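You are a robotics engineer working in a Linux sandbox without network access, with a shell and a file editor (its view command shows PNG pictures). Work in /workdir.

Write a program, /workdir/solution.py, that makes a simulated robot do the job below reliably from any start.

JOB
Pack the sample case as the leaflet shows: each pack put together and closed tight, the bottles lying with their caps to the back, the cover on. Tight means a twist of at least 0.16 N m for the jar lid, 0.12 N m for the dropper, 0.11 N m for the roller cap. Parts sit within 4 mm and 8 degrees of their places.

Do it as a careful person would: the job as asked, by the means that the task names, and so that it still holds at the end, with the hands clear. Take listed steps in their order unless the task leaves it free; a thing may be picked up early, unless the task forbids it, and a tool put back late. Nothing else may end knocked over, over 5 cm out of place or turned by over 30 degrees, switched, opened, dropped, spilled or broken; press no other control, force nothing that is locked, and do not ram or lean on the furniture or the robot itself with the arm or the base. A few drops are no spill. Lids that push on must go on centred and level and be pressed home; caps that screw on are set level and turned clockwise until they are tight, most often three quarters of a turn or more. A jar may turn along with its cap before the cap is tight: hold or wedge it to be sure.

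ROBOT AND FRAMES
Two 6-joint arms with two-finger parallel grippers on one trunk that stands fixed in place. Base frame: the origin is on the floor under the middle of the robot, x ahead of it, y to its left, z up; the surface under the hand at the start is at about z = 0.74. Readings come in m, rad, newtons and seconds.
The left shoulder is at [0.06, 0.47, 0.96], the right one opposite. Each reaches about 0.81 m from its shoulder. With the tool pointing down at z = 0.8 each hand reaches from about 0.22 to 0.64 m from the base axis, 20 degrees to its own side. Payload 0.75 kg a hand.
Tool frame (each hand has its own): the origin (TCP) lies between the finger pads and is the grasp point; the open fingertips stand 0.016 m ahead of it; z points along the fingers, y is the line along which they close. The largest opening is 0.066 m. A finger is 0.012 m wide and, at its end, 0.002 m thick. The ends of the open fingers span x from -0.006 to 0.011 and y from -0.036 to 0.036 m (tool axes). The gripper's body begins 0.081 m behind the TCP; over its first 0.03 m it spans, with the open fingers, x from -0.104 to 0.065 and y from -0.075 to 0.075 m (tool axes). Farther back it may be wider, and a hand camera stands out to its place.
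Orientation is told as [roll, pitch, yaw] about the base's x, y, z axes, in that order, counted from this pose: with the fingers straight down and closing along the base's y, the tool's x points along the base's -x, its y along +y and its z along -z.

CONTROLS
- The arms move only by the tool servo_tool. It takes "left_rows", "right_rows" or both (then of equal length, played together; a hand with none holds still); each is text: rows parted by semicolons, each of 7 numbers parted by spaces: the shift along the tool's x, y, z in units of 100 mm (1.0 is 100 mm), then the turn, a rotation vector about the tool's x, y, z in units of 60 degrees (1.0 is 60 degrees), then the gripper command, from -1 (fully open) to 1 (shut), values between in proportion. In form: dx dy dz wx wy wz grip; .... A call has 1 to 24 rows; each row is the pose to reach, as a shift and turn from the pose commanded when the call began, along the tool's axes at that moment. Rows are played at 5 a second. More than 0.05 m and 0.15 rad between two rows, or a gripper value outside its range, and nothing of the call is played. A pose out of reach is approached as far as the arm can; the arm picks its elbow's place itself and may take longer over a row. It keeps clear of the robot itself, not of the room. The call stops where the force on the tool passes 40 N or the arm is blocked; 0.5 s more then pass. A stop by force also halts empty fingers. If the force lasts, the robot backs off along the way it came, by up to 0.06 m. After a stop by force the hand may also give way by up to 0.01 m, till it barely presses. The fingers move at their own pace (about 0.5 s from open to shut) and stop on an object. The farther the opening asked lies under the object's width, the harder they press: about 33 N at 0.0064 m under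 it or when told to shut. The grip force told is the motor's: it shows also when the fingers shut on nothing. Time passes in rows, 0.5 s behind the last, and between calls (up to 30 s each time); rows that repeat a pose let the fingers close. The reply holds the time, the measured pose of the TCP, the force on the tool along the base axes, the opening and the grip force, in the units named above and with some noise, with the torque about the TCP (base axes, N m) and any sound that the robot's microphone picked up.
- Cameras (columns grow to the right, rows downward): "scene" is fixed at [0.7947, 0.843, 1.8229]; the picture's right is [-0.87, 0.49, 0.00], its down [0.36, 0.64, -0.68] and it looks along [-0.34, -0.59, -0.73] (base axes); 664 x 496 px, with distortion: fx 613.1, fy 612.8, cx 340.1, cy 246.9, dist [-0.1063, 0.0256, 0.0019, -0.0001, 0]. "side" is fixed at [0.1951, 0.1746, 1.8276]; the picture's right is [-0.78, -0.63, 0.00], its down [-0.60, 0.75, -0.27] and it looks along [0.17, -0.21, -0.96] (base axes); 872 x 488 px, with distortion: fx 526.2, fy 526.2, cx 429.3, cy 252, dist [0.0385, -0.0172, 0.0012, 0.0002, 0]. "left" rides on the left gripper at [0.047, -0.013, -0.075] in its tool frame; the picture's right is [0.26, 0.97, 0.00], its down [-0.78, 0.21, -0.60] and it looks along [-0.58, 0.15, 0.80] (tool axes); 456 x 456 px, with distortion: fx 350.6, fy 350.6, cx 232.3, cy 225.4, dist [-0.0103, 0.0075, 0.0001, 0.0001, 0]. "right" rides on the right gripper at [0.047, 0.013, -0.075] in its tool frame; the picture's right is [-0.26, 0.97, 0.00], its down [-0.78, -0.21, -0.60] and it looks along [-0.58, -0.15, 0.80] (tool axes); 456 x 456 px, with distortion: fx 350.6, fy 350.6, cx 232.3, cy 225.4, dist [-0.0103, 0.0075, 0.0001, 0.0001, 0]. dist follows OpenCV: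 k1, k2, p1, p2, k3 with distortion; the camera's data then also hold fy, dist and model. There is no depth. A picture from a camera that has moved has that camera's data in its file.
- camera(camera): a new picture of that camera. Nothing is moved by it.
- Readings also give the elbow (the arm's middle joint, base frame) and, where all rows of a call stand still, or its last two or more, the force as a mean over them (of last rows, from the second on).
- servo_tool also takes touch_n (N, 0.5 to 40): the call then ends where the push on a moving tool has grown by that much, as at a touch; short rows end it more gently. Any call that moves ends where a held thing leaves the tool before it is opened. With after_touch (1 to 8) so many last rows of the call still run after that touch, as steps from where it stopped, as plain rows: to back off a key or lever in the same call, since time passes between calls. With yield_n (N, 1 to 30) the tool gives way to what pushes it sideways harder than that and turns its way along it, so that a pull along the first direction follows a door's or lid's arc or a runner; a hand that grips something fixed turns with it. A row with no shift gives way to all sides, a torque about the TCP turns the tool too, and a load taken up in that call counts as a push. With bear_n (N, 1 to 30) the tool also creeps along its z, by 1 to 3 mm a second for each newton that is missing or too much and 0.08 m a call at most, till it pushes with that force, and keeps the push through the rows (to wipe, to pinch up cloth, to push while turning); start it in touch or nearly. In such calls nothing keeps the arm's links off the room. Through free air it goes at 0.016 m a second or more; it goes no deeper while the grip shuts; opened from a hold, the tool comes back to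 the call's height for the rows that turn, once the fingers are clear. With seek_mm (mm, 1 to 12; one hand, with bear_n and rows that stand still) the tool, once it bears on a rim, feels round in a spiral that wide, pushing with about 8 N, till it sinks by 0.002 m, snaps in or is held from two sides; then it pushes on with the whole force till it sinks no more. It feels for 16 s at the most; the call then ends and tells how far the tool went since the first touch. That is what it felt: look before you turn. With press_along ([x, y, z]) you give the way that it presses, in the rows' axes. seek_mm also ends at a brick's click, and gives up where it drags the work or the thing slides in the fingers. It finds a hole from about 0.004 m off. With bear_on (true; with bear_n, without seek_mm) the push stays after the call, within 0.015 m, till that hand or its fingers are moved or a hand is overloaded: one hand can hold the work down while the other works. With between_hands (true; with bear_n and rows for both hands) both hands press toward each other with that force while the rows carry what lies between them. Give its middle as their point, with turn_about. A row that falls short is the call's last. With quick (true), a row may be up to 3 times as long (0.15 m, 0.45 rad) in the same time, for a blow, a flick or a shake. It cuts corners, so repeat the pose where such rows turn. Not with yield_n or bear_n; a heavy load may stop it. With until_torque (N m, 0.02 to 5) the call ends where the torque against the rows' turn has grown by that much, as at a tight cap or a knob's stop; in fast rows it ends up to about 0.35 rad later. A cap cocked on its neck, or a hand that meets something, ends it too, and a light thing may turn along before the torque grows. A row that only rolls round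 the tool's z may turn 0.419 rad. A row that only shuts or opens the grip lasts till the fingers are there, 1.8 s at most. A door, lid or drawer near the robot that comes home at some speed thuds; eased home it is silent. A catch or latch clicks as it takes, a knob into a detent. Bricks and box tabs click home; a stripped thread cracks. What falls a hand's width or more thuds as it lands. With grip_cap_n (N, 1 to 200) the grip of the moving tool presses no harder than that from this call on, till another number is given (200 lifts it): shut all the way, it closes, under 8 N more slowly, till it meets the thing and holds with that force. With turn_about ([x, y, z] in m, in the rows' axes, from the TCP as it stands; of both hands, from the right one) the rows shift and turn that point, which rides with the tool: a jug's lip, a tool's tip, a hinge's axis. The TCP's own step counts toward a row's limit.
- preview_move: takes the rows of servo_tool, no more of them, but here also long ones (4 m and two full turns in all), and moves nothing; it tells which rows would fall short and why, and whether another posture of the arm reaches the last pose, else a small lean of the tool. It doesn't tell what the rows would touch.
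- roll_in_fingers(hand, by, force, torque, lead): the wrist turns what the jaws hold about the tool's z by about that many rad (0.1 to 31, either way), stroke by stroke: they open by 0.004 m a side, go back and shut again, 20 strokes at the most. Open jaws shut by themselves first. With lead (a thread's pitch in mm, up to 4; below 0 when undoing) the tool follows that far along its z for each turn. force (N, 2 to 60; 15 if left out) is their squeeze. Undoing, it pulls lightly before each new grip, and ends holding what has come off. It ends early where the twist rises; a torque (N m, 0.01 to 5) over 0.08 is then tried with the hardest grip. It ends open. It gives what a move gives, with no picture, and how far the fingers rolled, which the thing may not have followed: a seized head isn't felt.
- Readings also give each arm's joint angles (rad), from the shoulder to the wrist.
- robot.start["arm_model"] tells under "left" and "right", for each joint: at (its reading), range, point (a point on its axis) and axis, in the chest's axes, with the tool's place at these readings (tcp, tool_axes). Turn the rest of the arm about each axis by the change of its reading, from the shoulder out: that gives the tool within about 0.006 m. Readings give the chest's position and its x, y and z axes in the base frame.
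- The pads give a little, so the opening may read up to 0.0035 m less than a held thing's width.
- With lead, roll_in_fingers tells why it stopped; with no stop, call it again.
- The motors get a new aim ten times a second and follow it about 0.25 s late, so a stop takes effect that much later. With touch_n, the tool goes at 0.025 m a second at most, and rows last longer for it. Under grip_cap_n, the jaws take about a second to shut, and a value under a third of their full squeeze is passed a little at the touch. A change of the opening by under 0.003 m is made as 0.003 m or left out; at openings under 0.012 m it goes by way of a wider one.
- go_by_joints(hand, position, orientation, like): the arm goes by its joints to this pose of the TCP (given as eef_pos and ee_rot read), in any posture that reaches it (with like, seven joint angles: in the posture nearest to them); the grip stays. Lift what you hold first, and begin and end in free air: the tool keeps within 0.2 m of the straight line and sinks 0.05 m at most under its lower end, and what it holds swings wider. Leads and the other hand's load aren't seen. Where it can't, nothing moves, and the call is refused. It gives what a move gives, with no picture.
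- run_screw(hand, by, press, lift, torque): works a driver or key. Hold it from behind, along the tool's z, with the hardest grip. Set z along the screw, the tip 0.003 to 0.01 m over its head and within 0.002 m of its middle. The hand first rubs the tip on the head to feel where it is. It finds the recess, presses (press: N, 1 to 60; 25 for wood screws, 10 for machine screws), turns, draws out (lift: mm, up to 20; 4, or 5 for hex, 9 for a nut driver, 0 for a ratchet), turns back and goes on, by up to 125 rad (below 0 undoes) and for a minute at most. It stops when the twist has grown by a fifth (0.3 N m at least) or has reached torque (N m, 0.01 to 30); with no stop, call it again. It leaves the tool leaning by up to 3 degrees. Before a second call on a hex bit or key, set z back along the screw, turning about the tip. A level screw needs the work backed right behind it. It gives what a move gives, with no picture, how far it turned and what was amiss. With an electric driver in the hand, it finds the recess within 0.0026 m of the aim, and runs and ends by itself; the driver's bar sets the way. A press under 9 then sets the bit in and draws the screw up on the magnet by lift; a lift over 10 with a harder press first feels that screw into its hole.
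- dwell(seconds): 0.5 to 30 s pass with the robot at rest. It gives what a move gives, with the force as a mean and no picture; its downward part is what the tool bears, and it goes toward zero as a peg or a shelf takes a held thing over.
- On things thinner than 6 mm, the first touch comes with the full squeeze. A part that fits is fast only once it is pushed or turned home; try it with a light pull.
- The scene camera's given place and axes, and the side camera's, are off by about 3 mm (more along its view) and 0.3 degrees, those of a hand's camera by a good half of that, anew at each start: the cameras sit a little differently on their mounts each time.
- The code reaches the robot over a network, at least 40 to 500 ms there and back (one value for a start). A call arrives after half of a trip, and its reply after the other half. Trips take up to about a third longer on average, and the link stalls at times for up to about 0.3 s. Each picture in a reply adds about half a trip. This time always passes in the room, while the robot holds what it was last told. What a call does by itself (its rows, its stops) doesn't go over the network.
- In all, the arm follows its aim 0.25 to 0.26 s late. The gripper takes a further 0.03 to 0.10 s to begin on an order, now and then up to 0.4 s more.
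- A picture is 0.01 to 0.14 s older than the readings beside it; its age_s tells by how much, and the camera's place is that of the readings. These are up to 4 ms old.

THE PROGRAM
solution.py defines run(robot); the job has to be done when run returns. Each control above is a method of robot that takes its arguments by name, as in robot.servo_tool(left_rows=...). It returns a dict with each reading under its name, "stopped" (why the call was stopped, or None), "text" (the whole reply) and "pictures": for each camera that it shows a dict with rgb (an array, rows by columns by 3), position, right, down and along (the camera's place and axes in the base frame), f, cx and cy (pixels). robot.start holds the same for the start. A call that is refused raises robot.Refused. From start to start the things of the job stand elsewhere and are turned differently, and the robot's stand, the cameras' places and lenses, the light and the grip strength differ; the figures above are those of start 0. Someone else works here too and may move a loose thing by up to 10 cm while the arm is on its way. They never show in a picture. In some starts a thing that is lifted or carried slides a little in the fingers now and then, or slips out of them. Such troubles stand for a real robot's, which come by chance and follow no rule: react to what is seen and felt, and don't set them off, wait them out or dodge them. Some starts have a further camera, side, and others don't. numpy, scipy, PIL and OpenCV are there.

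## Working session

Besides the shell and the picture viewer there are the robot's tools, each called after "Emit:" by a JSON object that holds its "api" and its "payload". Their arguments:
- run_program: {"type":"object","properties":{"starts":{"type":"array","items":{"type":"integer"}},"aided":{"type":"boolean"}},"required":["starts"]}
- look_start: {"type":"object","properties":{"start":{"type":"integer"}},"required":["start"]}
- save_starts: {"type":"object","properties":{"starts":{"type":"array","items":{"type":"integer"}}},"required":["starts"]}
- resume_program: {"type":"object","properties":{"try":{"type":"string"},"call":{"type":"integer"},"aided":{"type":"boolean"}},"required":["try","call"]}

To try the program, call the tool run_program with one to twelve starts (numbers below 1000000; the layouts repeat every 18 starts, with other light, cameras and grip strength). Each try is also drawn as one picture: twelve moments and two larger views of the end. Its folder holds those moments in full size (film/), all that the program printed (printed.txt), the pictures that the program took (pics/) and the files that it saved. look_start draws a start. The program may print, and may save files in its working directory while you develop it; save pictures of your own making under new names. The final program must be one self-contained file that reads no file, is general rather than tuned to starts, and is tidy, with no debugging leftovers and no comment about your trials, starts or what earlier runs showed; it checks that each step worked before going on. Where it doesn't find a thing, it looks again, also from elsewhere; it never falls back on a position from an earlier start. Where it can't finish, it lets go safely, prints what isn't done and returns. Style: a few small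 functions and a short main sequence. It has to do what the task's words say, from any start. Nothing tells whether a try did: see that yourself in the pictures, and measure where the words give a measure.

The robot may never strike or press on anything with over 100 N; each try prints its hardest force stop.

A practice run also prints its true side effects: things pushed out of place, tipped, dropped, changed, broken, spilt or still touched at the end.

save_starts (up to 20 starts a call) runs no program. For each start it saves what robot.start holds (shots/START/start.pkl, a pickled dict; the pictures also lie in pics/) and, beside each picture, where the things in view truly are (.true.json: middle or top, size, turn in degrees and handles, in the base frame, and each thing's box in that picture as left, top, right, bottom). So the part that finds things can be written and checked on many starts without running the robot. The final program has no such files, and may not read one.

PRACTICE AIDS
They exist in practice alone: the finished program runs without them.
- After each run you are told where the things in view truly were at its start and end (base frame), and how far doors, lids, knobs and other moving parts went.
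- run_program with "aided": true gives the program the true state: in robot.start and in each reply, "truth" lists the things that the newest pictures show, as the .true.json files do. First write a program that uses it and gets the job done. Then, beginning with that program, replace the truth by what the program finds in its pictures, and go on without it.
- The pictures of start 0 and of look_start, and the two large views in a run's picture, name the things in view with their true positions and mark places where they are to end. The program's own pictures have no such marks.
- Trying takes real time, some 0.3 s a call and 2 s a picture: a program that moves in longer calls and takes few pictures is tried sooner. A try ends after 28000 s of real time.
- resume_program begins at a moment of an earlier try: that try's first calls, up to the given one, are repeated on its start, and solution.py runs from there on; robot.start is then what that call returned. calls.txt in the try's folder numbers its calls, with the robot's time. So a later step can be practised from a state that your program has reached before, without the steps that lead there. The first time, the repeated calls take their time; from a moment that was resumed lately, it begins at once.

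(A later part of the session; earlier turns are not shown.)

View /workdir/view/a.png

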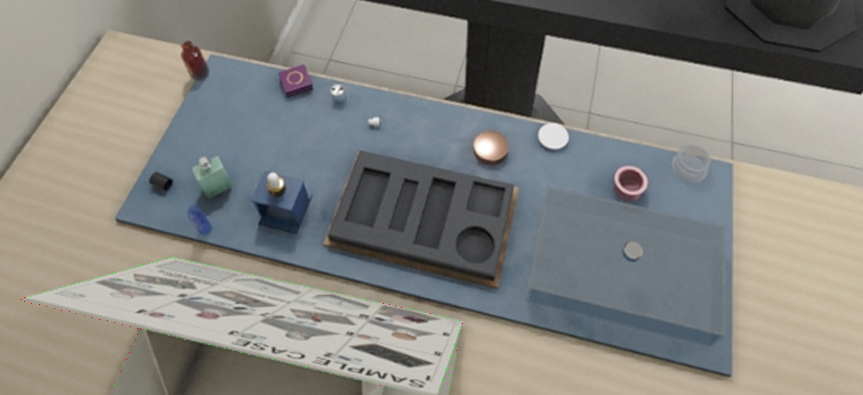

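```bash
cd /workdir; ls; wc -l src/*.py; cat src/k_find.py
```

```text
__pycache__
bench.py
bheld.py
build.py
cal005.pkl
casefits.pkl
collect1.py
covers.py
crops.py
data.py
devrob.py
devvis.py
dig.py
dims.py
dry.py
dry.txt
dry_a.txt
dry_b.txt
ed.py
exp.py
exp_cap.py
exp_jar.py
exp_whole.py
expbase.py
final.py
fitkin.py
fitpack.py
fuzz.py
fz0.txt
fz1.txt
fzv18.txt
fzv524.txt
harness.py
kin.py
last.sh
lib_dev.py
lk.py
loader.py
logs
looks.py
lv.py
m0.txt
m1.txt
maps
mates.py
mon.sh
off.py
overs.py
p1.py
pics
plot.py
pv.py
rect.py
runs
seg.sh
sfm.py
sh.py
shots
solution.py
src
src_ctx10
src_ctx11
src_ctx12
src_ctx13
src_ctx14
src_ctx7
src_ctx8
src_ctx9
start0
t1.py
t10.py
t11.py
t12.py
t13.py
t14.py
t15.py
t16.py
t17.py
t18.py
t19.py
t2.py
t20.py
t21.py
t22.py
t23.py
t24.py
t25.py
t26.py
t27.py
t28.py
t29.py
t3.py
t30.py
t31.py
t32.py
t33.py
t34.py
t4.py
t5.py
t6.py
t7.py
t8.py
t9.py
tcal.py
tcol.pkl
tcol.py
tcol2.pkl
tcol2.py
tcol3.py
tcol4.py
tcover.py
tcover2.py
tends.py
tfaint.py
tfam.py
tfind.py
tflip.py
tglow.py
theld.py
tins.py
tmaps.py
tmaps2.py
tmaps3.py
tmaps4.py
trev.pkl
trev.py
tseat.py
tseat2.py
tseat3.py
tseat4.py
tseat5.py
tseat6.py
tseat7.py
tslant.py
tslant2.py
tspot.py
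tspot2.py
tspot3.py
tspot4.py
tway.py
view
which.txt
   154 src/a_geom.py
    83 src/b_kin.py
   139 src/c_vision.py
   171 src/d_arm.py
    88 src/e_things.py
   167 src/f_cell.py
   124 src/g_calib.py
   124 src/h_measure.py
   338 src/i_skills.py
   346 src/j_joints.py
   422 src/k_find.py
   182 src/l_job.py
  2338 total


# ---------------------------------------------------------------- finding things

def scan(view, shape, pose, shifts, blur, but=(), most=60):
    """For each shift of the shape from pose: the share of its outline that lies on edges."""
    seen = inv(view.pose) @ pose
    points, tangents = view.outline(shape, seen, but)
    keep = slice(None, None, 1 + len(points) // most)
    poses = np.repeat([seen], len(shifts), 0)
    poses[:, :3, 3] += shifts @ view.pose[:3, :3]
    return view.agreement((points[keep], tangents[keep]), poses, blur) / max(len(points[keep]), 20)


def sweep(cell, view, thing, pose, reach, turns):
    """Puts a big thing where the picture shows it, within reach (m) and turns (rad) of pose; tells if it is there."""
    shifts = grid(span(reach, 4 * MM), span(reach, 4 * MM), [0])
    best = max((score.max(), *shifts[score.argmax()], 0, 0, yaw) for yaw in span(turns, 4 * MM / thing.shape.radius)
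               for score in [scan(view, thing.shape, pose @ turn(Z * yaw), shifts, 1.5, [thing], 150)])
    thing.put(shift(best[1:4]) @ pose @ turn(best[4:]))
    if adjust(cell, [view], resting(cell, thing), search=False)[0].evidence < 4.5:
        thing.lose()
    return thing.known


def find_case(cell):
    """Finds the board, the case and the leaflet with the scene camera, swinging the arms out of its way if need be."""
    board, case, leaflet = cell['board'], cell['case'], cell['leaflet']
    for waist in (0, 1.4, 0.7):
        for arm in cell.arms[::-1]:
            cell.travel(arm, arm.home - np.eye(6)[0] * waist * arm.side, alone=False)
        view = cell.look()
        if ((board.known or sweep(cell, view, board, shift([0.45, 0, BOARD_TOP]), 0.16, 8 * DEG))
                and sweep(cell, view, case, board.pose, 0.16, 25 * DEG)
                and (leaflet.known or sweep(cell, view, leaflet, board.pose @ shift(X * 0.25), 0.18, 15 * DEG))):
            return
    raise Trouble('found no case')


def look_at(cell, target, distances, merit, arms=None, lowest=0.09, count=25):
    """A picture of a spot by the nearer hand that can take one, from the side that has the most merit."""
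    def worth(arm, q):
        return merit(unit((arm.tool(q) @ arm.mount)[:3, 3] - target)) - 0.05 * norm(q - arm.goal)

    for arm in sorted(arms or cell.arms, key=lambda arm: norm(arm.shoulder[:3, 3] - target)):
        cell.park(cell.other(arm))
        cell.rise(arm)
        for farther in (1, 1.25):
            with cell.wary(lowest - 0.03):
                if options := looking_at(cell, arm, target, np.multiply(distances, farther), count, 1.0):
                    arm.grip = arm.grip if cell.held(arm) else WIDEST
                    cell.travel(arm, max(options, key=lambda q: worth(arm, q)))
                    return [cell.look(arm)]
    return []


def from_above(towards_eye):
    return -max(angle(towards_eye, Z), 0.45)


def look_twice(cell, target, distances=(0.16, 0.21), merit=from_above, arms=None):
    """Two pictures of a spot from different sides."""
    views = look_at(cell, target, distances, merit, arms)
    return views + [other for view in views for other in look_at(
        cell, target, distances, lambda towards_eye: min(0.8, angle(towards_eye, view.pose[:3, 3] - target)), arms)]


def survey(cell):
    """Pictures of the whole board and the table round it."""
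    spots = [(x * (-1) ** row, y, 0) for row, y in enumerate(np.linspace(-0.5, 0.5, 8)) for x in (-0.1, 0.12)]
    return [view for spot in carry(cell['board'].pose, spots) for view in look_at(cell, spot, (0.27, 0.33), from_above)]


BLUE, GREY, WOOD_GLOW = np.array([80, 105, 125]), (-0.08, 0.04), (0.06, -0.06, 0)
COLOURS = {
    'hanger': (-0.38, 0.48, 4.16), 'cup': (0.28, 0.12, 4.44), 'lid': (0.19, -0.19, 4.84), 'liner': (-0.09, 0.05, 5.53),
    'compact': (0.46, 0.43, 4.12), 'dropper bottle': (0.27, 0.05, 3.36), 'roller bottle': (-0.34, 0.77, 4.05),
    'perfume bottle': (-0.38, -0.07, 4.83), 'dropper': (-0.08, 0.04, 5.16), 'roller cap': (-0.07, 0.04, 3.79),
    'insert': (-0.08, 0.05, 5.25), 'perfume cap': (-0.06, 0, 5.1), 'jar': (-0.08, 0.04, 5.05),
}


def balance(cell, arm, views):
    """Sets the gains that make the board BLUE in a hand's camera."""
    spots, colours = carry(cell['board'].pose, grid(span(0.14, 0.02), span(0.42, 0.02), [0])), []
    for view in views:
        cell.furnish(view)
        points = carry(inv(view.pose), spots)
        colours.append(sample(view.rgb, view.project(points[view.inside(view.project(points)) & ~view.hidden(points)])))
    arm.gain = BLUE / np.median(np.vstack(colours), axis=0)


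RIMS = {'jar': (26.2, 18), 'cup': (24, 28), 'liner': (23.6, 8), 'lid': (26.5, 16), 'perfume cap': (11.3, 27), 'cover': (11.7, 74)}
SPOTS = np.stack(np.meshgrid(np.arange(-0.16, 0.32, 0.005), np.arange(-0.64, 0.64, 0.005), [0], indexing='ij'), -1)[:, :, 0]


def ground(cell, points):
    """The level of table, board or foam under these points."""
    def over(name):
        return (abs(carry(inv(cell[name].pose), points)[..., :2]) < cell[name].shape.corners.max(0)[:2]).all(-1)

    return np.where(over('case'), BOARD_TOP + FOAM_TOP * MM, np.where(over('board'), BOARD_TOP, TABLE_TOP))


def cue_map(cell, views, height, cue):
    """The mean of cue(view, points) over the near views, for points at this height over each spot of the table."""
    spots = carry(cell['board'].pose, SPOTS.reshape(-1, 3))
    spots[:, 2] = ground(cell, spots) + height
    sums, counts = np.zeros((2, len(spots)))
    for view in views:
        points = carry(inv(view.pose), spots)
        near = np.flatnonzero(view.inside(view.project(points), 8) & (norm(points, axis=1) < 0.5)
                              & (unit(view.pose[:3, 3] - spots)[:, 2] > 0.55))
        near = near[~view.hidden(points[near], extra=2 * MM)]
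        if len(near):
            sums[near] += cue(view, points[near])
            counts[near] += 1
    return (sums / (counts + 0.5)).reshape(SPOTS.shape[:2])


def tints(view, points):
    """What a view shows at these points (in the camera's frame), in the terms of COLOURS."""
    red, green, blue = np.log(sample(cv2.blur(view.rgb, (3, 3)), view.project(points)) * view.arm.gain + 12).T
    return np.c_[red - green, blue - green, green]


def colour_map(cell, views, colour, height, size, reach):
    """How much each spot looks like the middle of a patch of this colour and size that does not run on beyond reach."""
    def likeness(view, points):
        off, glow = tints(view, points) - colour, np.outer(ground(cell, carry(view.pose, points)) == TABLE_TOP, WOOD_GLOW)
        return np.exp(-0.5 * np.minimum(norm(off / spread, axis=1), norm((off - glow) / spread, axis=1)) ** 2)

    spread = [0.08 + 0.08 * norm(np.subtract(colour[:2], GREY))] * 2 + [0.45]
    alike = cv2.GaussianBlur(cue_map(cell, views, height, likeness), (0, 0), size / 0.01)
    around = [cv2.warpAffine(alike, np.c_[np.eye(2), step[:2]], alike.shape[::-1], borderMode=cv2.BORDER_REPLICATE)
              for step in ring(reach / 0.005, 0, count=24)]
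    return alike - np.add(around[:12], around[12:]).max(0) / 2


def rim_map(cell, views, radius, height):
    """How clearly there is a level circle of this radius round each spot."""
    rim = ring(radius, 0, count=20)

    def roundness(view, points):
        poses = np.repeat([inv(view.pose)], len(points), 0)
        poses[:, :3, 3] = points
        return np.max([view.agreement((rim + nudge, np.cross(rim, Z)), poses, 1.5)
                       for nudge in grid([-1.25, 1.25], [-1.25, 1.25], [0]) * MM], axis=0) / len(rim)

    return cue_map(cell, views, height, roundness)


def likely_spots(cell, thing, views, count):
    """The free places where the pictures most look like a thing; on the case only if it was last seen above the board."""
    for view in views:
        cell.furnish(view)
    low, size, high = np.sort(np.ptp(thing.shape.corners, axis=0)) / 2
    maps = [rim_map(cell, views, *np.multiply(RIMS[thing.name], MM))] if thing.name in RIMS else []
    if thing.name in COLOURS:
        maps.append(np.maximum(*(colour_map(cell, views, COLOURS[thing.name], z, size, high + 7 * MM) for z in (low, high))))
    fallen = thing.last is not None and carry(thing.last, thing.shape.corners)[:, 2].min() > BOARD_TOP + 4 * MM
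    found = []
    for scores in maps:
        for other in cell.known():
            if other.name not in ['board'] + ['case'] * int(fallen) and other.root not in cell.arms:
                corners = (carry(inv(cell['board'].pose) @ other.pose, other.shape.corners) - SPOTS[0, 0]) / 0.005
                hull = cv2.convexHull(np.int32(corners[:, [1, 0]].round()))
                cv2.polylines(cv2.fillConvexPoly(scores, hull, 0), [hull], True, 0, 2)
        for least in [1.3 / count * scores.max()] * count:
            if scores.max() > least:
                spot = SPOTS.reshape(-1, 3)[scores.argmax()]
                scores[norm(SPOTS - spot, axis=2) < 0.03] = 0
                found += [spot] * all(norm(spot - known) > 0.012 for known in found)
    return carry(cell['board'].pose, np.reshape(found, (-1, 3)))


def whole(cell, thing):
    """The shape of a thing with all that is on it."""
    parts = [piece + Z * part.local[2, 3] / MM for part in cell.on(thing) if part is not thing for piece in part.shape.pieces]
    return Shape(*thing.shape.pieces, *parts, step=3) if parts else thing.shape


def stances(cell, name, shape, spot):
    """Poses in which a shape may rest with its middle over a spot, listed by how far it is tipped (degrees)."""
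    levels = np.unique(ground(cell, spot + ring(shape.radius + 5 * MM, 0, count=8)))
    width, _, height = np.ptp(shape.corners, axis=0)
    if name in ('hanger', 'cover'):
        options = [0] + [1] * (len(levels) > 1)
    else:
        options = [90] if name == 'dropper' else [90, 0] if 'bottle' in name else [90, 0, 149 if name == 'insert' else 180]
        options += [] if len(levels) == 1 and name not in ('insert', 'dropper') else [15, 30] if width > height else [75, 105]
    found = {}
    for tipped in options:
        lever = shape.radius * (np.sin(tipped * DEG) if shape.round else 1)
        yaws = np.linspace(0, 2 * np.pi, int(2 * np.pi * lever / min(0.006, shape.radius / 4)) + 1, endpoint=False)
        for level in levels:
            found[tipped, level] = [screw([*spot[:2], level, 0, 0, yaw]) @ stance(shape, tipped)
                                    for yaw in yaws if 1 < tipped < 180 or yaw < np.pi]
    return found


def showing(views, spot, count=5):
    """The nearest views that show a spot."""
    points = [carry(inv(view.pose), spot)[None] for view in views]
    ranked = [(norm(point), k) for k, (view, point) in enumerate(zip(views, points))
              if view.inside(view.project(point), 20)[0] and not view.hidden(point, extra=4 * MM)[0]]
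    return [views[k] for _, k in sorted(ranked)[:count]]


def weigh(cell, thing, guess, views, shifts, turns, aligned=False):
    """Fits a guess to the pictures and gives it their evidence; the thing stays unknown."""
    thing.put(guess.pose, guess.parent)
    match, = adjust(cell, views, Freedom(cell, thing, shifts, turns, shift(thing.middle)), wobble=1 - aligned, search=aligned)
    pose, thing.parent, thing.local = thing.pose, None, None
    for view in views:
        cell.furnish(view)
    return Guess(match.evidence * guess.evidence, pose, guess.parent)


def is_vacant(cell, shape, pose):
    """Whether a shape at this pose leaves room for the parts that are known."""
    return all(min(other.distance(carry(pose, shape.skin)).min(),
                   shape.distance(carry(inv(pose) @ other.pose, other.shape.skin)).min()) > -4 * MM
               for other in cell.loose() if other.name in COLOURS)


def vote(views, shape, pose, across):
    """The sum of the views' scans over a square of shifts; all views but the first may be a step off."""
    first, *others = (scan(view, shape, pose, grid(across, across, [0]), 1.4, most=40) for view in views)
    return first + sum(0.2 * other + 0.8 * cv2.dilate(other.reshape(len(across), -1), None).ravel() for other in others)


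def guess_near(cell, thing, spot, views):
    """The pose near a spot that the edges speak for most."""
    shape = whole(cell, thing)
    height = min(np.ptp(shape.corners, axis=0)) * (1.2 if thing.name == 'cover' else 0.5)
    views = showing(views, np.r_[spot[:2], ground(cell, spot) + height])
    across = span(min(0.01 + 0.3 * shape.radius, 0.026), 0.002)
    shifts, firsts, others = grid(across, across, [0]), [], []
    for (tipped, _), poses in stances(cell, thing.name, shape, spot).items() if views else ():
        scores = np.array([vote(views, shape, pose, across) for pose in poses])
        for found in (firsts, others, others):
            k, j = np.unravel_index(scores.argmax(), scores.shape)
            found.append((scores[k, j], tipped, shift(shifts[j]) @ poses[k]))
            scores[np.ix_([pose[:3, 2] @ poses[k][:3, 2] > 0.7 for pose in poses], norm(shifts - shifts[j], axis=1) < 0.003)] = 0
    guesses = [weigh(cell, thing, Guess(1 if tipped in (0, 90) else 0.85, pose), views, [2, 2, 0.3 + tilt / 3], [tilt, tilt, 5])
               for _, tipped, pose in firsts + sorted(others, key=lambda row: -row[0])[:4]
               for tilt in [8 if tipped % 90 else 0.1]]
    return best_guess(guess for guess in guesses if is_vacant(cell, shape, guess.pose))


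def align(cell, view, thing):
    """Shifts a view so that it shows a loose thing exactly where that is taken to be."""
    local = thing.local
    adjust(cell, [view], Freedom(cell, thing, [3, 3, 0.5], [0.3, 0.3, 0.6], shift(thing.middle)))
    view.pose, thing.local = local @ inv(thing.local) @ view.pose, local


def perches(shape, pose, depth):
    """The poses in which a shape that has missed its pocket by a little rests with one end on the rim."""
    corners = carry(pose, shape.corners)
    under = np.r_[carry(pose, shape.middle)[:2], corners[:, 2].min()]
    return [screw([*under + way * 5.5 * MM + Z * (depth - fall / 2), *np.cross(way, Z) * fall / length]) @ shift(-under) @ pose
            for way in (X, -X, Y, -Y) for fall in (depth, 1.7 * depth) if (length := np.ptp(corners @ way)) > 0.035]


def look_at_seat(cell, thing, seat):
    base, shape = cell[seat.base], whole(cell, thing)
    views = look_twice(cell, carry(seats(cell, seat)[0], shape.middle), np.array([0.14, 0.19]) + shape.radius)
    if not views:
        raise Trouble(f'found no way to look at the seat of the {thing.name}')
    if base.root in cell.loose():
        confirm(base.root, *adjust(cell, views, resting(cell, base.root, 4), wobble=1))
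    return views


def guess_in_case(cell, thing, seat):
    """Looks till it is clear whether a thing lies in its place in the case or is perched on the rim."""
    case, shape, views = cell['case'], whole(cell, thing), []
    slack, turns = np.array([1.2, 1.2, 0.2]), np.array([0.5, 0.5, 1.2]) * MM / shape.radius / DEG
    for trust in (1, 1.15, 1.3):
        views += look_at_seat(cell, thing, seat)
        for view in views:
            align(cell, view, case)
        pose = seats(cell, seat)[0]
        seated = weigh(cell, thing, Guess(trust, pose, case), views, slack, turns, True)
        perched = best_guess(weigh(cell, thing, Guess(0.85 * trust, perch), views, 1.35 * slack, 1.35 * turns, True)
                             for perch in perches(shape, pose, min(0.95 * seat.entry, 20 * MM)))
        note('seated?', thing.name, seated.evidence, perched.evidence)
        best = best_guess([seated._replace(pose=pose), perched])
        if best.evidence < 1.5 or best.evidence > CERTAIN and abs(seated.evidence - perched.evidence) > 0.8:
            break
    return best


COVERS = {'cup': ('jar', 12, 35), 'liner': ('cup', 12, 35), 'lid': ('liner', 12, 35), 'insert': ('roller bottle', 2.5, 66)}


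def own_colour(cell, views, thing, base):
    """How much of the base's mouth has this part's colour and not that of the part under it, whose outline is much the same."""
    if thing.name not in COVERS:
        return 1.0
    under, radius, height = COVERS[thing.name]
    found = []
    for view in views:
        points = carry(base.seen(view), lathe((radius / 2, height), (radius, height)) * MM)
        found += list(tints(view, points)[view.inside(view.project(points)) & ~view.hidden(points, cell.on(base), 2 * MM)])
    own, other = (norm((np.reshape(found, (-1, 3)) - COLOURS[name]) * [1, 1, 0.25], axis=1) for name in (thing.name, under))
    note('    own colour', thing.name, len(found), (own < other).sum())
    return ((own < other).sum() + 0.5) / (len(found) + 1)


def slants(shape, pose):
    """The poses in which a flat round part that has slid to one side rests aslant on its seat."""
    middle = carry(pose, shape.middle)
    return [screw([*middle + way * tilt * 15 * MM + Z * 2 * MM, *np.cross(Z, way) * tilt]) @ shift(-middle) @ pose
            for way in ring(1, 0, count=8) for tilt in (14 * DEG, 26 * DEG)]


def guess_seated(cell, thing, seat):
    """A guess that a lost thing is in a seat or aslant on it, if it was near that."""
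    base = cell[seat.base]
    if not base.known or thing.last is None or norm((seats(cell, seat)[0] - thing.last)[:2, 3]) > 0.13:
        return Guess(0, None)
    if base.name == 'case':
        return guess_in_case(cell, thing, seat)
    views, pose = look_at_seat(cell, thing, seat), seats(cell, seat)[0]
    for view in views:
        align(cell, view, base.root)
    seated = best_guess(weigh(cell, thing, Guess(1 - 20 * abs(up), raised(pose, up)), views, [2, 2, 1.3], [3, 3, 1], True)
                        for up in np.array([-4, 0, 4, 8]) * MM)
    aslant = [weigh(cell, thing, Guess(0.8, slant), views, [2, 2, 1.3], [3, 3, 1], True)
              for slant in slants(thing.shape, pose) if base.name == 'jar']
    best = best_guess([Guess(seated.evidence + 2.5 * (thing.name == 'insert'), pose, base),
                       *(guess for guess in aslant if angle(guess.pose[:3, 2], Z) > 9 * DEG)])
    note('seated?', thing.name, seated.evidence, best.evidence, best.parent is base)
    return best._replace(evidence=best.evidence * own_colour(cell, views, thing, base))


HOLE_SHADE = {'roller cap': 0.055, 'perfume cap': 0.72}


def end_shades(cell, view, cap):
    """For the foot and the top of a cap: how squarely the view shows it, and how dark it is beside the surroundings."""
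    adjust(cell, [view], resting(cell, cap))
    around = np.median(sample(view.rgb, view.project(carry(inv(view.pose), cap.middle + ring(0.03, -0.01)))))
    ends, disc = [cap.seen(view) @ shift(Z * end * MM) for end in (0, 27)], lathe((1.5, 0), (3, 0), (4.5, 0)) * MM
    return [(side * unit(end[:3, 3]) @ end[:3, 2] * (1 - view.hidden(carry(end, disc), [cap]).mean()),
             np.percentile(sample(view.rgb, view.project(carry(end, disc))).mean(1), 25) / (around + 1))
            for side, end in zip((1, -1), ends)]


def turn_right_way(cell, cap):
    """Turns a lying cap end for end if its top is the darker one, which is the hole."""
    axis = cap.pose[:3, 2]
    views = [view for way in (axis, -axis) for view in look_at(
        cell, cap.middle, (0.17, 0.24), lambda towards_eye: 3 * min(towards_eye @ way, 0.75), lowest=0.05, count=100)]
    if ends := [max(end) for end in zip(*(end_shades(cell, view, cap) for view in views))]:
        foot, top = (shade if facing > 0.3 else HOLE_SHADE[cap.name] for facing, shade in ends)
        note('  ends', cap.name, np.array(ends), 'FLIP' if top < foot else '')
        [H.show(cell, view, [cap], f'ends_{cap.name}{k}'.replace(' ', '_'), 3, 50) for k, view in enumerate(views)]
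        if top < foot:
            cap.local = cap.local @ END_FOR_END


def find(cell, thing, views, enough, count, best=Guess(0, None)):
    """Tries so many spots and puts a thing where the views and closer looks show it, if there is enough evidence."""
    guesses = [guess_near(cell, thing, spot, views) for spot in likely_spots(cell, thing, views, count)]
    for guess in sorted(guesses, key=lambda guess: -guess.evidence)[:3]:
        if guess.evidence > max(0.3, 0.4 * best.evidence):
            thing.put(guess.pose)
            spot = thing.middle
            views += look_twice(cell, spot)
            thing.local = None
            for view in views:
                cell.furnish(view)
            best = best_guess([best, guess_near(cell, thing, spot, views)])
    note('found', thing.name, np.array([guess.evidence for guess in guesses]), best.evidence)
    if best.evidence > enough:
        thing.put(best.pose, best.parent)
        H.check(cell, thing)
    return thing.known


def orient_caps(cell, things):
    for thing in things:
        if thing.name.endswith(' cap') and thing in cell.loose() and abs(thing.pose[2, 2]) < 0.5:
            turn_right_way(cell, thing)


def search(cell, thing):
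    """Looks for a lost thing round where it was, and then all over the table."""
    if thing.name == 'case':
        return find_case(cell)
    own = [] if thing.name == 'hanger' else [SEATS[thing.name]] + [HANGER] * (thing.name == 'dropper')
    seated = best_guess(guess_seated(cell, thing, seat) for seat in own)
    if seated.evidence > CERTAIN:
        return thing.put(seated.pose, seated.parent)
    spots = [] if thing.last is None else carry(thing.last, thing.shape.middle) * [1, 1, 0] + ring(0.06, BOARD_TOP, count=5)
    views = [view for spot in spots for view in look_at(cell, spot, (0.25, 0.3), from_above)]
    for enough, count in ((CERTAIN, 5), (3, 9), (2.2, 18)):
        if views and find(cell, thing, views, enough, count, seated):
            return orient_caps(cell, [thing])
        views += survey(cell) if enough > 2.2 else []
    raise Trouble(f'cannot find the {thing.name}')


def review(cell, *things):
    """Looks whether the loose things round these are still where they were."""
    due = [other for other in cell.loose() if any(other.distance(thing.middle) < 0.22 for thing in things)]
    while due:
        first = min(due, key=lambda thing: thing.middle[1])
        spot = np.mean([thing.middle for thing in due if norm(thing.middle - first.middle) < 0.16], axis=0)
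        for view in look_at(cell, spot, (0.27, 0.31), from_above):
            for thing in [thing for thing in due if view.inside(view.project(carry(thing.seen(view), thing.shape.middle)), 40)]:
                local, middle = thing.local, thing.middle
                match, = adjust(cell, [view], resting(cell, thing))
                off, thing.local = norm(thing.middle - middle), local
                if match.count > 20:
                    due.remove(thing)
                    confirm(thing, match._replace(share=match.share - 0.2 * (off > 6 * MM)))
        due = [thing for thing in due if thing is not first]
```

```bash
cd /workdir; cat src/j_joints.py src/l_job.py
```

```text
# ---------------------------------------------------------------- putting things together

Seat = namedtuple('Seat', 'base poses entry play lead doubt rub', defaults=[(), 0, 0])


def on_axis(base, foot, entry, play):
    """A round seat: the height of the thing's foot in it, how much higher the thing is clear of it,
    and under what height it counts as being in (mm)."""
    return Seat(base, spun(shift(Z * foot * MM)), entry * MM, play * MM, rub=2.5 * MM if base == 'jar' else 1.8 * MM)


def laid(y, foot, axis, turns, entry, play, dip):
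    """The pocket of a pack. With a dip (degrees), the cap goes in first and is slid up to the pocket's end."""
    middle = np.array([0, y, axis]) * MM
    lead = [shift(middle + np.array([x, 0, 8.5]) * MM) @ turn(Y * dip * DEG) @ shift(-middle) for x in (-3.5, 3) if dip]
    return Seat('case', spun(shift(middle + X * foot * MM) @ turn(Y * np.pi / 2), turns), entry * MM, play * MM, lead)


SEATS = {
    'jar': Seat('case', spun(shift(np.array([34, 84, 12]) * MM)), 14 * MM, 7 * MM),
    'cup': on_axis('jar', 5, 27, 15),
    'liner': on_axis('jar', 27, 6, 10),
    'lid': on_axis('jar', 27.5, 8, 4.5),
    'dropper': on_axis('dropper bottle', 65, 66, 9),
    'insert': on_axis('roller bottle', 56, 7, 8)._replace(doubt=3.5 * MM),
    'roller cap': on_axis('roller bottle', 56.5, 19, 6.5),
    'perfume cap': on_axis('perfume bottle', 62, 20, 6),
    'dropper bottle': laid(18, -51, 29, ROUND, 14, 11.5, 0),
    'roller bottle': laid(-29, -37.7, 27, ROUND, 10, 8.5, 9),
    'perfume bottle': laid(-83, -43, 26, FLAT, 13, 8.5, 9),
    'compact': Seat('case', spun(shift(np.array([-38, 84, 17]) * MM), SQUARE), 9 * MM, 5.5 * MM),
    'cover': Seat('case', spun(shift(Z * 6 * MM) @ turn(Z * np.pi / 2), FLAT), 48 * MM, 10 * MM),
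}
HANGER = on_axis('hanger', 64.5, 52, 9)
END_FOR_END = shift(Z * 27 * MM) @ turn(X * np.pi)
SIDESTEPS = (0, 0), (1, 0), (-1, 0), (0, 1), (0, -1), (2, 0), (-2, 0), (1, 1), (-1, -1), (1, -1), (-1, 1)


def seats(cell, seat):
    return [cell[seat.base].pose @ pose for pose in seat.poses]


def measure_cover(cell, views, cover, case):
    """Measures the held cover against the case; it may have turned round its knob as well as tipped."""
    confirm(case, *adjust(cell, views, resting(cell, case, 2, 1), wobble=1))
    for view in views:
        align(cell, view, case)
    for turns in ([0.5, 0.5, 4], [0.5, 3, 0.5], [0.5, 0.5, 2]):
        axes = frame(carry(cover.root.pose, PADS), cover.pose[:3, 2], cover.root.pose[:3, 1])
        adjust(cell, views, Freedom(cell, cover, [1.5] * 3, turns, axes))


def watch(cell, view, thing, case):
    """Measures a held thing and the case under it, from two sides, with the other hand's camera."""
    other = cell.other(thing.root)
    views = look_twice(cell, thing.middle - Z * 30 * MM, (0.25, 0.3) + thing.shape.radius * np.array([0.55, 0.7]),
                       lambda towards_eye: -towards_eye[2], [other])
    cell.park(other)
    if thing.name == 'cover' and views:
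        measure_cover(cell, views, thing, case)
    else:
        for search in (True, False) if views else ():
            freedom = Freedom(cell, thing, [1.5] * 3, [0.55, 3, 0.55], thing.root.pose @ shift(PADS))
            confirm(case, adjust(cell, views, freedom, resting(cell, case, 2, 1), wobble=1, search=search)[1])
        for search in (not views, False):
            adjust(cell, [view] + views, in_hand(cell, thing), resting(cell, case, 2, 1), wobble=2, search=search)
    [H.show(cell, view, cell.on(thing) + [case], f'mate_{thing.name}{k}', 1, 228) for k, view in enumerate([view] + views)]


def peer(cell, view, thing, base, close):
    """Measures a held thing and what stands under it, from where the hand is and again from the pose `close` on the base."""
    arm = thing.root
    confirm(base.root, *adjust(cell, [view], resting(cell, base.root)))
    arm.move(base.pose @ close @ inv(thing.local))
    arm.settle()
    views, held = [view, cell.look(arm)], thing.local
    measure_held(cell, views[1], thing)
    if norm(small_step(held, thing.local) / np.repeat([1.5 * MM, 3 * DEG], 3)) > 1:
        del views[0]
    adjust(cell, views, in_hand(cell, thing, 0.7), resting(cell, base.root, 1, 1.2 if len(views) > 1 else 0.1))
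    H.show(cell, views[-1], [thing, base], 'mate_' + thing.name, 1, 228)


def line_up(cell, thing, seat):
    """Brings a held thing over its seat and measures both; gives the pose that it is to have in the seat's base."""
    base = cell[seat.base]
    goal, view = carry_over(cell, thing, seats(cell, seat), cell.on(base.root))
    local = inv(base.pose) @ goal
    if base.name == 'case':
        watch(cell, view, thing, base)
    else:
        peer(cell, view, thing, base, raised(local, seat.entry + 5 * MM))
    H.check(cell, thing, base)
    return local


def mate(cell, thing, seat):
    """Lowers a held thing into a seat and lets go. Where it lands on the rim, it rubs round or tries a little to the side;
    where its height leaves doubt, it feels for the rim to compare. A cap that goes on nowhere at all is upside down."""
    def feel(along, across, rub=seat.rub):
        aside = [shift((along * ahead + across * np.cross(Z, ahead)) * 1.5 * MM) @ pose for pose in path]
        clear = min(seat.entry + MM, arm.pose[2, 3] - path[-1][2, 3]) + 3 * MM + 1.5 * seat.doubt
        if gaps:
            arm.move(raised(arm.aim, path[-1][2, 3] + clear - arm.aim[2, 3]), 0.04)
        arm.move(raised(aside[0], clear), 0.03)
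        arm.settle(free=Z)
        gaps.append([lower(arm, pose) for pose in aside][-1])
        if rub and gaps[-1] > seat.play - seat.doubt:
            arm.follow([shift(step) @ arm.aim for step in ring(rub, 0, count=12)] + [arm.aim])
            gaps[-1] = lower(arm, aside[-1])
        return gaps[-1]

    arm, base, gaps = thing.root, cell[seat.base], []
    height, cell.heard = base.root.pose[2, 3], ''
    local = line_up(cell, thing, seat)
    path = [base.pose @ step @ local @ inv(thing.local) for step in (*seat.lead, shift(-Z * MM))]
    base.root.local[2, 3] = height
    ahead = unit((path[-1] @ arm.mount)[:3, 2] * [1, 1, 0])
    for count, (along, across) in enumerate(SIDESTEPS):
        gap = feel(along, across) - 0.15 * MM * count
        if gap < seat.play - seat.doubt or gap < seat.play and feel(along, across + 2.7, 0) - feel(along, across) > 3.5 * MM:
            if 'bottle' in base.name:
                confirm(base, *adjust(cell, [cell.look(arm)], resting(cell, base)))
            let_go(arm, thing, base.pose @ local, base, 1.5 * MM * ('bottle' in thing.name) - 2 * MM * ('bottle' in base.name))
            return check_seat(cell, arm, thing, seat)
    if thing.name.endswith(' cap') and min(gaps) > seat.entry - MM:
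        thing.local = thing.local @ END_FOR_END
    raise Trouble(f'the {thing.name} did not go into its seat')


def shows_seated(cell, view, thing):
    if thing.root.name != 'case':
        adjust(cell, [view], resting(cell, thing.root, 4))
    local, middle = thing.local, thing.middle
    match, = adjust(cell, [view], Freedom(cell, thing, [1.5] * 3, [0.3] * 3, shift(middle)))
    off, thing.local = norm(thing.middle - middle), local
    H.show(cell, view, [thing], 'seated_' + thing.name, 1, 228)
    return match.share > 0.25 and off < 4.5 * MM and own_colour(cell, [view], thing, thing.parent) > 0.4


def check_seat(cell, arm, thing, seat):
    """Makes sure that a thing sits in its seat: from two sides if that is in the case or if there is doubt."""
    if seat.base == 'case' or not shows_seated(cell, cell.look(arm), thing):
        thing.lose()
        guess = guess_seated(cell, thing, seat)
        if guess.evidence > CERTAIN:
            thing.put(guess.pose, guess.parent)
    H.check(cell, thing)
    if thing.parent is not cell[seat.base]:
        raise Trouble(f'the {thing.name} does not seem to be in its seat')


def empty_hands(cell, but=None):
    """Sets down whatever the hands hold."""
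    for arm in cell.arms:
        if (thing := cell.held(arm)) in (None, but) or put_aside(cell, thing):
            continue
        if thing.name == 'dropper' and cell['hanger'].known:
            mate(cell, thing, HANGER)
        elif not (hand_over(cell, thing, grips_on(cell, thing, CARRYING)) and put_aside(cell, thing)):
            raise Trouble(f'found no place for the {thing.name}')


def way_on_top(cell, arm, thing, pose, height, opening):
    """The best way to bring the fingertips, straight down, to this height (mm) over a thing standing at pose."""
    return best_way(cell, arm, [pose @ grip.pose for grip in grips(0, height, [0], 0)], lambda at: [backed(at)], opening,
                    cell.on(thing.base))


def press_in(cell, arm, thing, height, opening):
    """Presses a push fit with the fingertips, harder and harder till it snaps in."""
    base = thing.parent
    way = way_on_top(cell, arm, thing, thing.pose, height, opening)
    if not way:
        raise Trouble(f'found no way to press on the {thing.name}')
    local = inv(thing.pose) @ way.pose
    view = approach(cell, arm, way, 30 * MM)
    confirm(base, *adjust(cell, [view], resting(cell, base)))
    arm.set_grip(opening)
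    creep_to(arm, raised(thing.pose @ local, 3 * MM), -Z)
    lower(arm, raised(thing.pose @ local, -4 * MM))
    for force in range(4, 44, 3):
        if 'snap' in cell.heard or arm.force[2] > 33 or arm.pose[2, 3] < (thing.pose @ local)[2, 3] - 6 * MM:
            break
        arm.press(-Z * force)
        note('    press', force, arm.force, (inv(base.pose) @ arm.pose)[:3, 3] * 1000, cell.heard)
    arm.press(np.zeros(3))
    arm.move(backed(arm.aim))
    if 'snap' not in cell.heard:
        thing.lose()
        raise Trouble(f'the {thing.name} did not snap in')


def turned_about(axis, by, tool):
    """The tool's pose after a turn, clockwise as the tool sees it, about the z of the pose `axis`."""
    return axis @ turn(Z * np.sign(tool[:3, 2] @ axis[:3, 2]) * by) @ inv(axis) @ tool


def turning(tool, axis, by):
    return [turned_about(axis, share, tool) for share in np.arange(0.14, by, 0.14)]


def stroke(cell, arm, pose, cap):
    """As much of a turn of the cap as the arm can make from this pose and still lift the pack afterwards."""
    poses, q, most = turning(pose, cap.pose, 5.8), arm.posture(pose), 0
    for count, step in enumerate(poses):
        path = arm.line(q, [step])
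        if not path or ease(path[0]) < 0.1 or count % 3 == 0 and cell.clearance(arm, path, but=cell.on(cap.root)) < 5 * MM:
            break
        q = path[0]
        if arm.line(q, steps(step, raised(step, lift(cap.parent) + 5 * MM))):
            most = count + 1
    return poses[:most]


def run_down(cell, arm, cap):
    """Starts a cap on its thread, as far as one stroke goes, and lifts the pack by it."""
    plans = holds(cell, [arm], cap, [grip for grip in FITTING[cap.name] if grip.pose[2, 2] < -0.8], cap.pose)
    if not plans:
        raise Trouble(f'found no way to turn the {cap.name}')
    plan = max(plans, key=lambda plan: len(stroke(cell, arm, plan.way.pose, cap)) / 10 + plan.score)
    grasp(cell, cap, plan)
    poses = stroke(cell, arm, arm.aim, cap)
    arm.press(-Z * 7)
    z0 = arm.pose[2, 3]  # dev
    arm.follow(poses)
    note('  stroke', len(poses) * 8, (arm.pose[2, 3] - z0) * 1000, arm.torque[2])
    arm.press(np.zeros(3))
    lift_off(cell, arm, cap.parent)


# ---------------------------------------------------------------- work with both hands

@contextmanager
def imagined(arm, q):
    real, arm.q = arm.q, q
    try:
        yield
    finally:
        arm.q = real


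def meeting(cell, thing, options, rolling):
    """A posture for the hand that carries a thing, and a plan for the other hand to take hold of it in the air."""
    giver, best, floor = thing.root, None, 0.0
    for count in range(8000):
        middle = cell['board'].pose[:3, 3] + cell.random.uniform([-0.13, -0.1, 0.14], [0, 0.1, 0.3])
        pose = shift(middle) @ turn(Rotation.random(rng=cell.random).as_rotvec()) @ shift(-thing.shape.middle)
        q = giver.posture(pose @ inv(thing.local), 0.3)
        if floor > 1.7 - count / 5000:
            break
        if q is None or pose[2, 2] < 0.1 or giver.line(q, steps(giver.tool(q), backed(giver.tool(q)))) is None:
            continue
        with imagined(giver, q):
            for grip in options:
                if plan := plan_hold(cell, thing, grip, rolling, floor):
                    best, floor = (q, plan), plan.score
    note('meeting', count, floor, best and best[0], best and best[1].way.start)
    return best


def plan_hold(cell, thing, grip, rolling, floor):
    """A plan for the free hand to take this grip on a carried thing, with room for a whole stroke if it is to roll."""
    giver, pose, nothing = thing.root, thing.pose @ grip.pose, np.zeros((0, 3))
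    taker = cell.other(giver)
    q = taker.posture(pose)
    if q is None or rolling and not -2.9 < q[5] < -2.6:
        return None
    way = best_way(cell, taker, [pose], lambda at: [backed(at)], wide(grip), cell.on(thing), floor - grip.bonus - 0.5 * rolling)
    sweep = way and taker.line(q, turning(pose, thing.pose, 5.6) if rolling else [pose])
    if not sweep or cell.clearance(taker, sweep[::3], wide(grip), nothing, cell.on(thing)) < 4 * MM:
        return None
    with imagined(taker, q):
        leaving = giver.line(giver.q, steps(giver.pose, backed(giver.pose)))
        if cell.clearance(giver, [giver.q] + leaving, giver.opening + 8 * MM, nothing) > 2 * MM:
            return Plan(way.score + grip.bonus + 0.5 * rolling, taker, grip, way)


def hold_too(cell, thing, plan):
    """The free hand takes hold of what the other one carries; gives the thing's pose in that hand, or None if it misses."""
    view, local, seen = approach(cell, plan.arm, plan.way, wide(plan.grip)), thing.local, Thing(thing.name, thing.shape)
    adjust(cell, [view], in_other_hand(cell, thing))
    H.show(cell, view, cell.on(thing), 'hold_' + thing.name, 1, 228)
    seen.local, thing.local = thing.pose, local
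    return centred(plan.arm, seen) if close_on(plan.arm, seen, plan.grip) else None


def hand_over(cell, thing, options):
    """Passes a thing to the other hand, if that can take one of these grips."""
    options = [grip for grip in options if angle(grip.pose[:3, 2], thing.local[2, :3]) > 65 * DEG]
    giver, (q, plan) = thing.root, options and meeting(cell, thing, options, False) or (None, None)
    if plan:
        cell.travel(giver, q)
        measure_held(cell, cell.look(giver), thing)
        if (local := hold_too(cell, thing, plan)) is None:
            raise Trouble(f'missed the {thing.name} in the other hand')
        thing.parent, thing.local = plan.arm, local
        release(giver)
        measure_held(cell, cell.look(plan.arm), thing)
    return bool(plan)


def regrip(cell, thing, goals, but, rate):
    """Brings a badly held thing a step nearer to the goals: into the other hand, or down at a place that rates well."""
    taker = cell.other(thing.root)
    fitting = [grip for grip in grips_on(cell, thing, FITTING)
               if way_down(cell, taker, thing, grip, goals, [*but, thing.root], 0.7)]
    return (hand_over(cell, thing, fitting) or put_ready(cell, thing, rate)
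            or hand_over(cell, thing, FOOT[thing.name]) or hand_over(cell, thing, grips_on(cell, thing, CARRYING)))


def twist_tight(arm, giver, axis, twist):
    """Turns in short steps till the two wrists feel clearly more than this twist, or slip at a little more."""
    felt, turned, start, tight = [0.0] * 6, 0.0, arm.aim, False
    while not tight and turned < 5.6:
        turned += 0.06 if felt[-1] > twist + 0.03 else 0.14
        path = arm.line(arm.goal, [turned_about(axis, turned, start)])
        if not path or path[0][5] > 2.8:
            break
        arm.play(path)
        felt.append((giver.torque - arm.torque) @ arm.pose[:3, 2] / 2)
        tight = np.mean(felt[-2:]) > twist + 0.12 or np.mean(felt[-6:]) > twist + 0.02 and min(felt[-6:]) > 0.7 * twist
    note('  felt', np.array(felt[6:]), giver.opening * 1000, arm.opening * 1000)
    return tight


def tighten(cell, cap, twist):
    """One hand holds the cap while the other turns the foot of the pack; gives the pack's pose in that one."""
    pack, giver = cap.parent, cap.root
    q, plan = meeting(cell, pack, FOOT[pack.name], True) or (None, None)
    if not plan:
        raise Trouble(f'found no way to hold the {pack.name} in both hands')
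    cell.travel(giver, q)
    measure_held(cell, cell.look(giver), pack)
    for _ in range(4):
        if (local := hold_too(cell, pack, plan)) is None:
            if not plan.arm.holding:
                cap.put(cap.pose, giver)
                pack.lose()
            raise Trouble(f'missed the {pack.name} under its cap')
        if twist_tight(plan.arm, giver, plan.arm.aim @ local, twist):
            return local
        release(plan.arm)
    raise Trouble(f'the {cap.name} did not get tight')


# ---------------------------------------------------------------- the job

SEARCH_ORDER = ['hanger', 'cup', 'compact', 'dropper bottle', 'roller bottle', 'perfume bottle', 'liner', 'lid', 'roller cap',
                'cover', 'insert', 'perfume cap', 'jar']
TWIST = {'lid': 0.16, 'dropper': 0.12, 'roller cap': 0.11}
PRESS = {'insert': (16, 10.5 * MM), 'perfume cap': (27, 8 * MM)}
HOME = {'lid': 22.5, 'dropper': 62, 'roller cap': 52, 'insert': 55, 'perfume cap': 60.5}


def stand_ready(cell, bottle, enough=0.1):
    """Stands a bottle where the right hand can work on its neck, from above and from the side."""
    def rate(pose):
        ways = [way_on_top(cell, cell.right, bottle, pose, height, 44 * MM) for height in (65, 125)]
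        ways.append(best_way(cell, cell.right, [pose @ grip.pose for grip in grips(0, 70, [60], 6, ROUND[::2])],
                             lambda at: [raised(at, 40 * MM), backed(at)], 30 * MM, cell.on(bottle)))
        return min(way.score if way else 0 for way in ways)

    def handy(pose):
        return 1.7 - 5 * norm(pose[:2, 3] - [0.42, -0.25])

    for _ in range(3):
        upright = angle(bottle.pose[:3, 2], Z) < 3 * DEG and bottle.pose[2, 3] < BOARD_TOP + 5 * MM
        score = rate(bottle.pose) if upright else 0
        note('stand_ready', bottle.name, score)
        if score > enough or relocate(cell, bottle, 0, rate, score + 0.3) or score > 0.4:
            return
        if not relocate(cell, bottle, 90, handy, 0.3) and not make_room(cell, bottle):
            break
    raise Trouble(f'found no place to stand the {bottle.name}')


def fetch(cell, arms, thing, goals, but):
    """Gets a thing into a hand so that it can be set at one of the goals; shifts it or its neighbours if need be."""
    def plan_from(pose):
        return plan_move(cell, thing, holds(cell, arms, thing, grips_on(cell, thing, FITTING), pose), goals, but)

    def score_from(pose):
        return getattr(plan_from(pose), 'score', 0)

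    def take():
        for tipped in [tipped for tipped in rests(thing) if tipped < 180 and thing.parent is None]:
            if (score := score_from(thing.pose)) < 0.7:
                relocate(cell, thing, tipped, score_from, score + 0.3)
        direct, any_grip = plan_from(thing.pose), grips_on(cell, thing, CARRYING) + FOOT[thing.name]
        for plan in [direct] if direct else holds(cell, cell.arms, thing, any_grip, thing.pose)[:1]:
            grasp(cell, thing, plan)
            lift_off(cell, plan.arm, thing)
        return thing.root in cell.arms or make_room(cell, thing)

    for _ in range(8):
        held = thing.root in cell.arms
        if held and way_down(cell, thing.root, thing, present_grip(thing), goals, but):
            return
        if not (regrip(cell, thing, goals, but, score_from) if held else take()):
            break
    raise Trouble(f'found no way to take the {thing.name} to its seat')


def put_in(cell, thing):
    seat = SEATS[thing.name]
    base = cell[seat.base]
    empty_hands(cell, but=thing)
    if thing.root not in cell.arms:
        review(cell, thing, base)
    if 'bottle' in base.name:
        stand_ready(cell, base, 1.1)
    fetch(cell, [cell.right] if 'bottle' in base.name else cell.arms, thing, seats(cell, seat), cell.on(base.root))
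    mate(cell, thing, seat)


def press_home(cell, thing):
    empty_hands(cell)
    stand_ready(cell, thing.parent)
    press_in(cell, cell.right, thing, *PRESS[thing.name])
    thing.local, thing.tight = shift(Z * HOME[thing.name] * MM), True


def screw_tight(cell, cap):
    pack = cap.parent
    arm = cell.left if pack.name == 'jar' else cell.right
    empty_hands(cell)
    if pack.name != 'jar':
        stand_ready(cell, pack)
    run_down(cell, arm, cap)
    local = tighten(cell, cap, TWIST[cap.name])
    cap.local, cap.tight = shift(Z * HOME[cap.name] * MM), True
    if pack.name != 'jar':
        pack.parent, pack.local = cell.other(arm), local
    release(cell.other(pack.root))


JOB = [
    (put_in, 'jar'), (put_in, 'cup'), (put_in, 'liner'), (put_in, 'lid'), (screw_tight, 'lid'),
    (put_in, 'dropper'), (screw_tight, 'dropper'), (put_in, 'dropper bottle'),
    (put_in, 'insert'), (press_home, 'insert'), (put_in, 'roller cap'), (screw_tight, 'roller cap'), (put_in, 'roller bottle'),
    (put_in, 'perfume cap'), (press_home, 'perfume cap'), (put_in, 'perfume bottle'),
    (put_in, 'compact'), (put_in, 'cover'),
]


def steps_left(cell):
    return [(action, name) for action, name in JOB
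            if not (cell[name].parent is cell[SEATS[name].base] if action is put_in else cell[name].tight)]


def back_off(cell, trouble):
    """Reports the trouble, opens the empty hands and takes both hands clear of what they may touch."""
    note('TROUBLE', trouble)
    print(f'Setback: {trouble}.')
    for arm in sorted(cell.arms, key=lambda arm: bool(cell.held(arm))):
        arm.push = np.zeros(3)
        with suppress(Trouble):
            if thing := cell.held(arm):
                if arm.pose[2, 3] < BOARD_TOP + 0.14:
                    arm.move(raised(arm.aim, lift(thing)), 0.05)
            elif arm.holding or arm.pose[2, 3] < BOARD_TOP + 0.12 or cell.clearance(arm, [arm.q]) < 10 * MM:
                release(arm)
        with suppress(Trouble):
            arm.anchor()


def persist(cell, action, *arguments):
    for _ in range(2):
        try:
            return action(cell, *arguments)
        except (Trouble, ValueError) as trouble:
            back_off(cell, trouble)
    return action(cell, *arguments)


def get_ready(cell):
    """Finds the case, calibrates the arms on it and finds the parts."""
    with cell.wary(0.112):
        for arm in cell.arms:
            arm.anchor()
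        persist(cell, find_case)
        views = persist(cell, calibrate, cell.left) + persist(cell, calibrate, cell.right) + persist(cell, survey)
    for arm in cell.arms:
        balance(cell, arm, [view for view in views if view.arm is arm])
    H.save(cell, 'surveyed')
    cell['dropper'].parent, cell['dropper'].local = cell['hanger'], HANGING
    for name in SEARCH_ORDER:
        persist(cell, find, cell[name], views, 2.5, 5)
    persist(cell, orient_caps, cell.known())


def work(cell):
    """Does the steps in their order; after trouble it finds what has gone astray and goes on from how things stand."""
    failures = Counter()
    while left := steps_left(cell):
        action, name = step = left[0]
        try:
            for thing in cell.things.values():
                if thing.local is None:
                    search(cell, thing)
            if steps_left(cell)[:1] == [step]:
                H.save(cell, f'{action.__name__}_{name}'.replace(' ', '_'))
                if failures[step] % 3 == 2:
                    empty_hands(cell)
                action(cell, cell[name])
        except (Trouble, ValueError) as trouble:
            failures[step] += 1
            back_off(cell, trouble)
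            if failures[step] > 6:
                raise


def run(robot):
    cell = Cell(robot)
    try:
        get_ready(cell)
        work(cell)
    except Exception as trouble:
        H.crash()
        print(f'Stopped: {trouble}. Not done:', ', '.join(f'{action.__name__} ({name})' for action, name in steps_left(cell)))
        with suppress(Trouble):
            empty_hands(cell)
    for arm in cell.arms:
        with suppress(Trouble):
            cell.park(arm)
```

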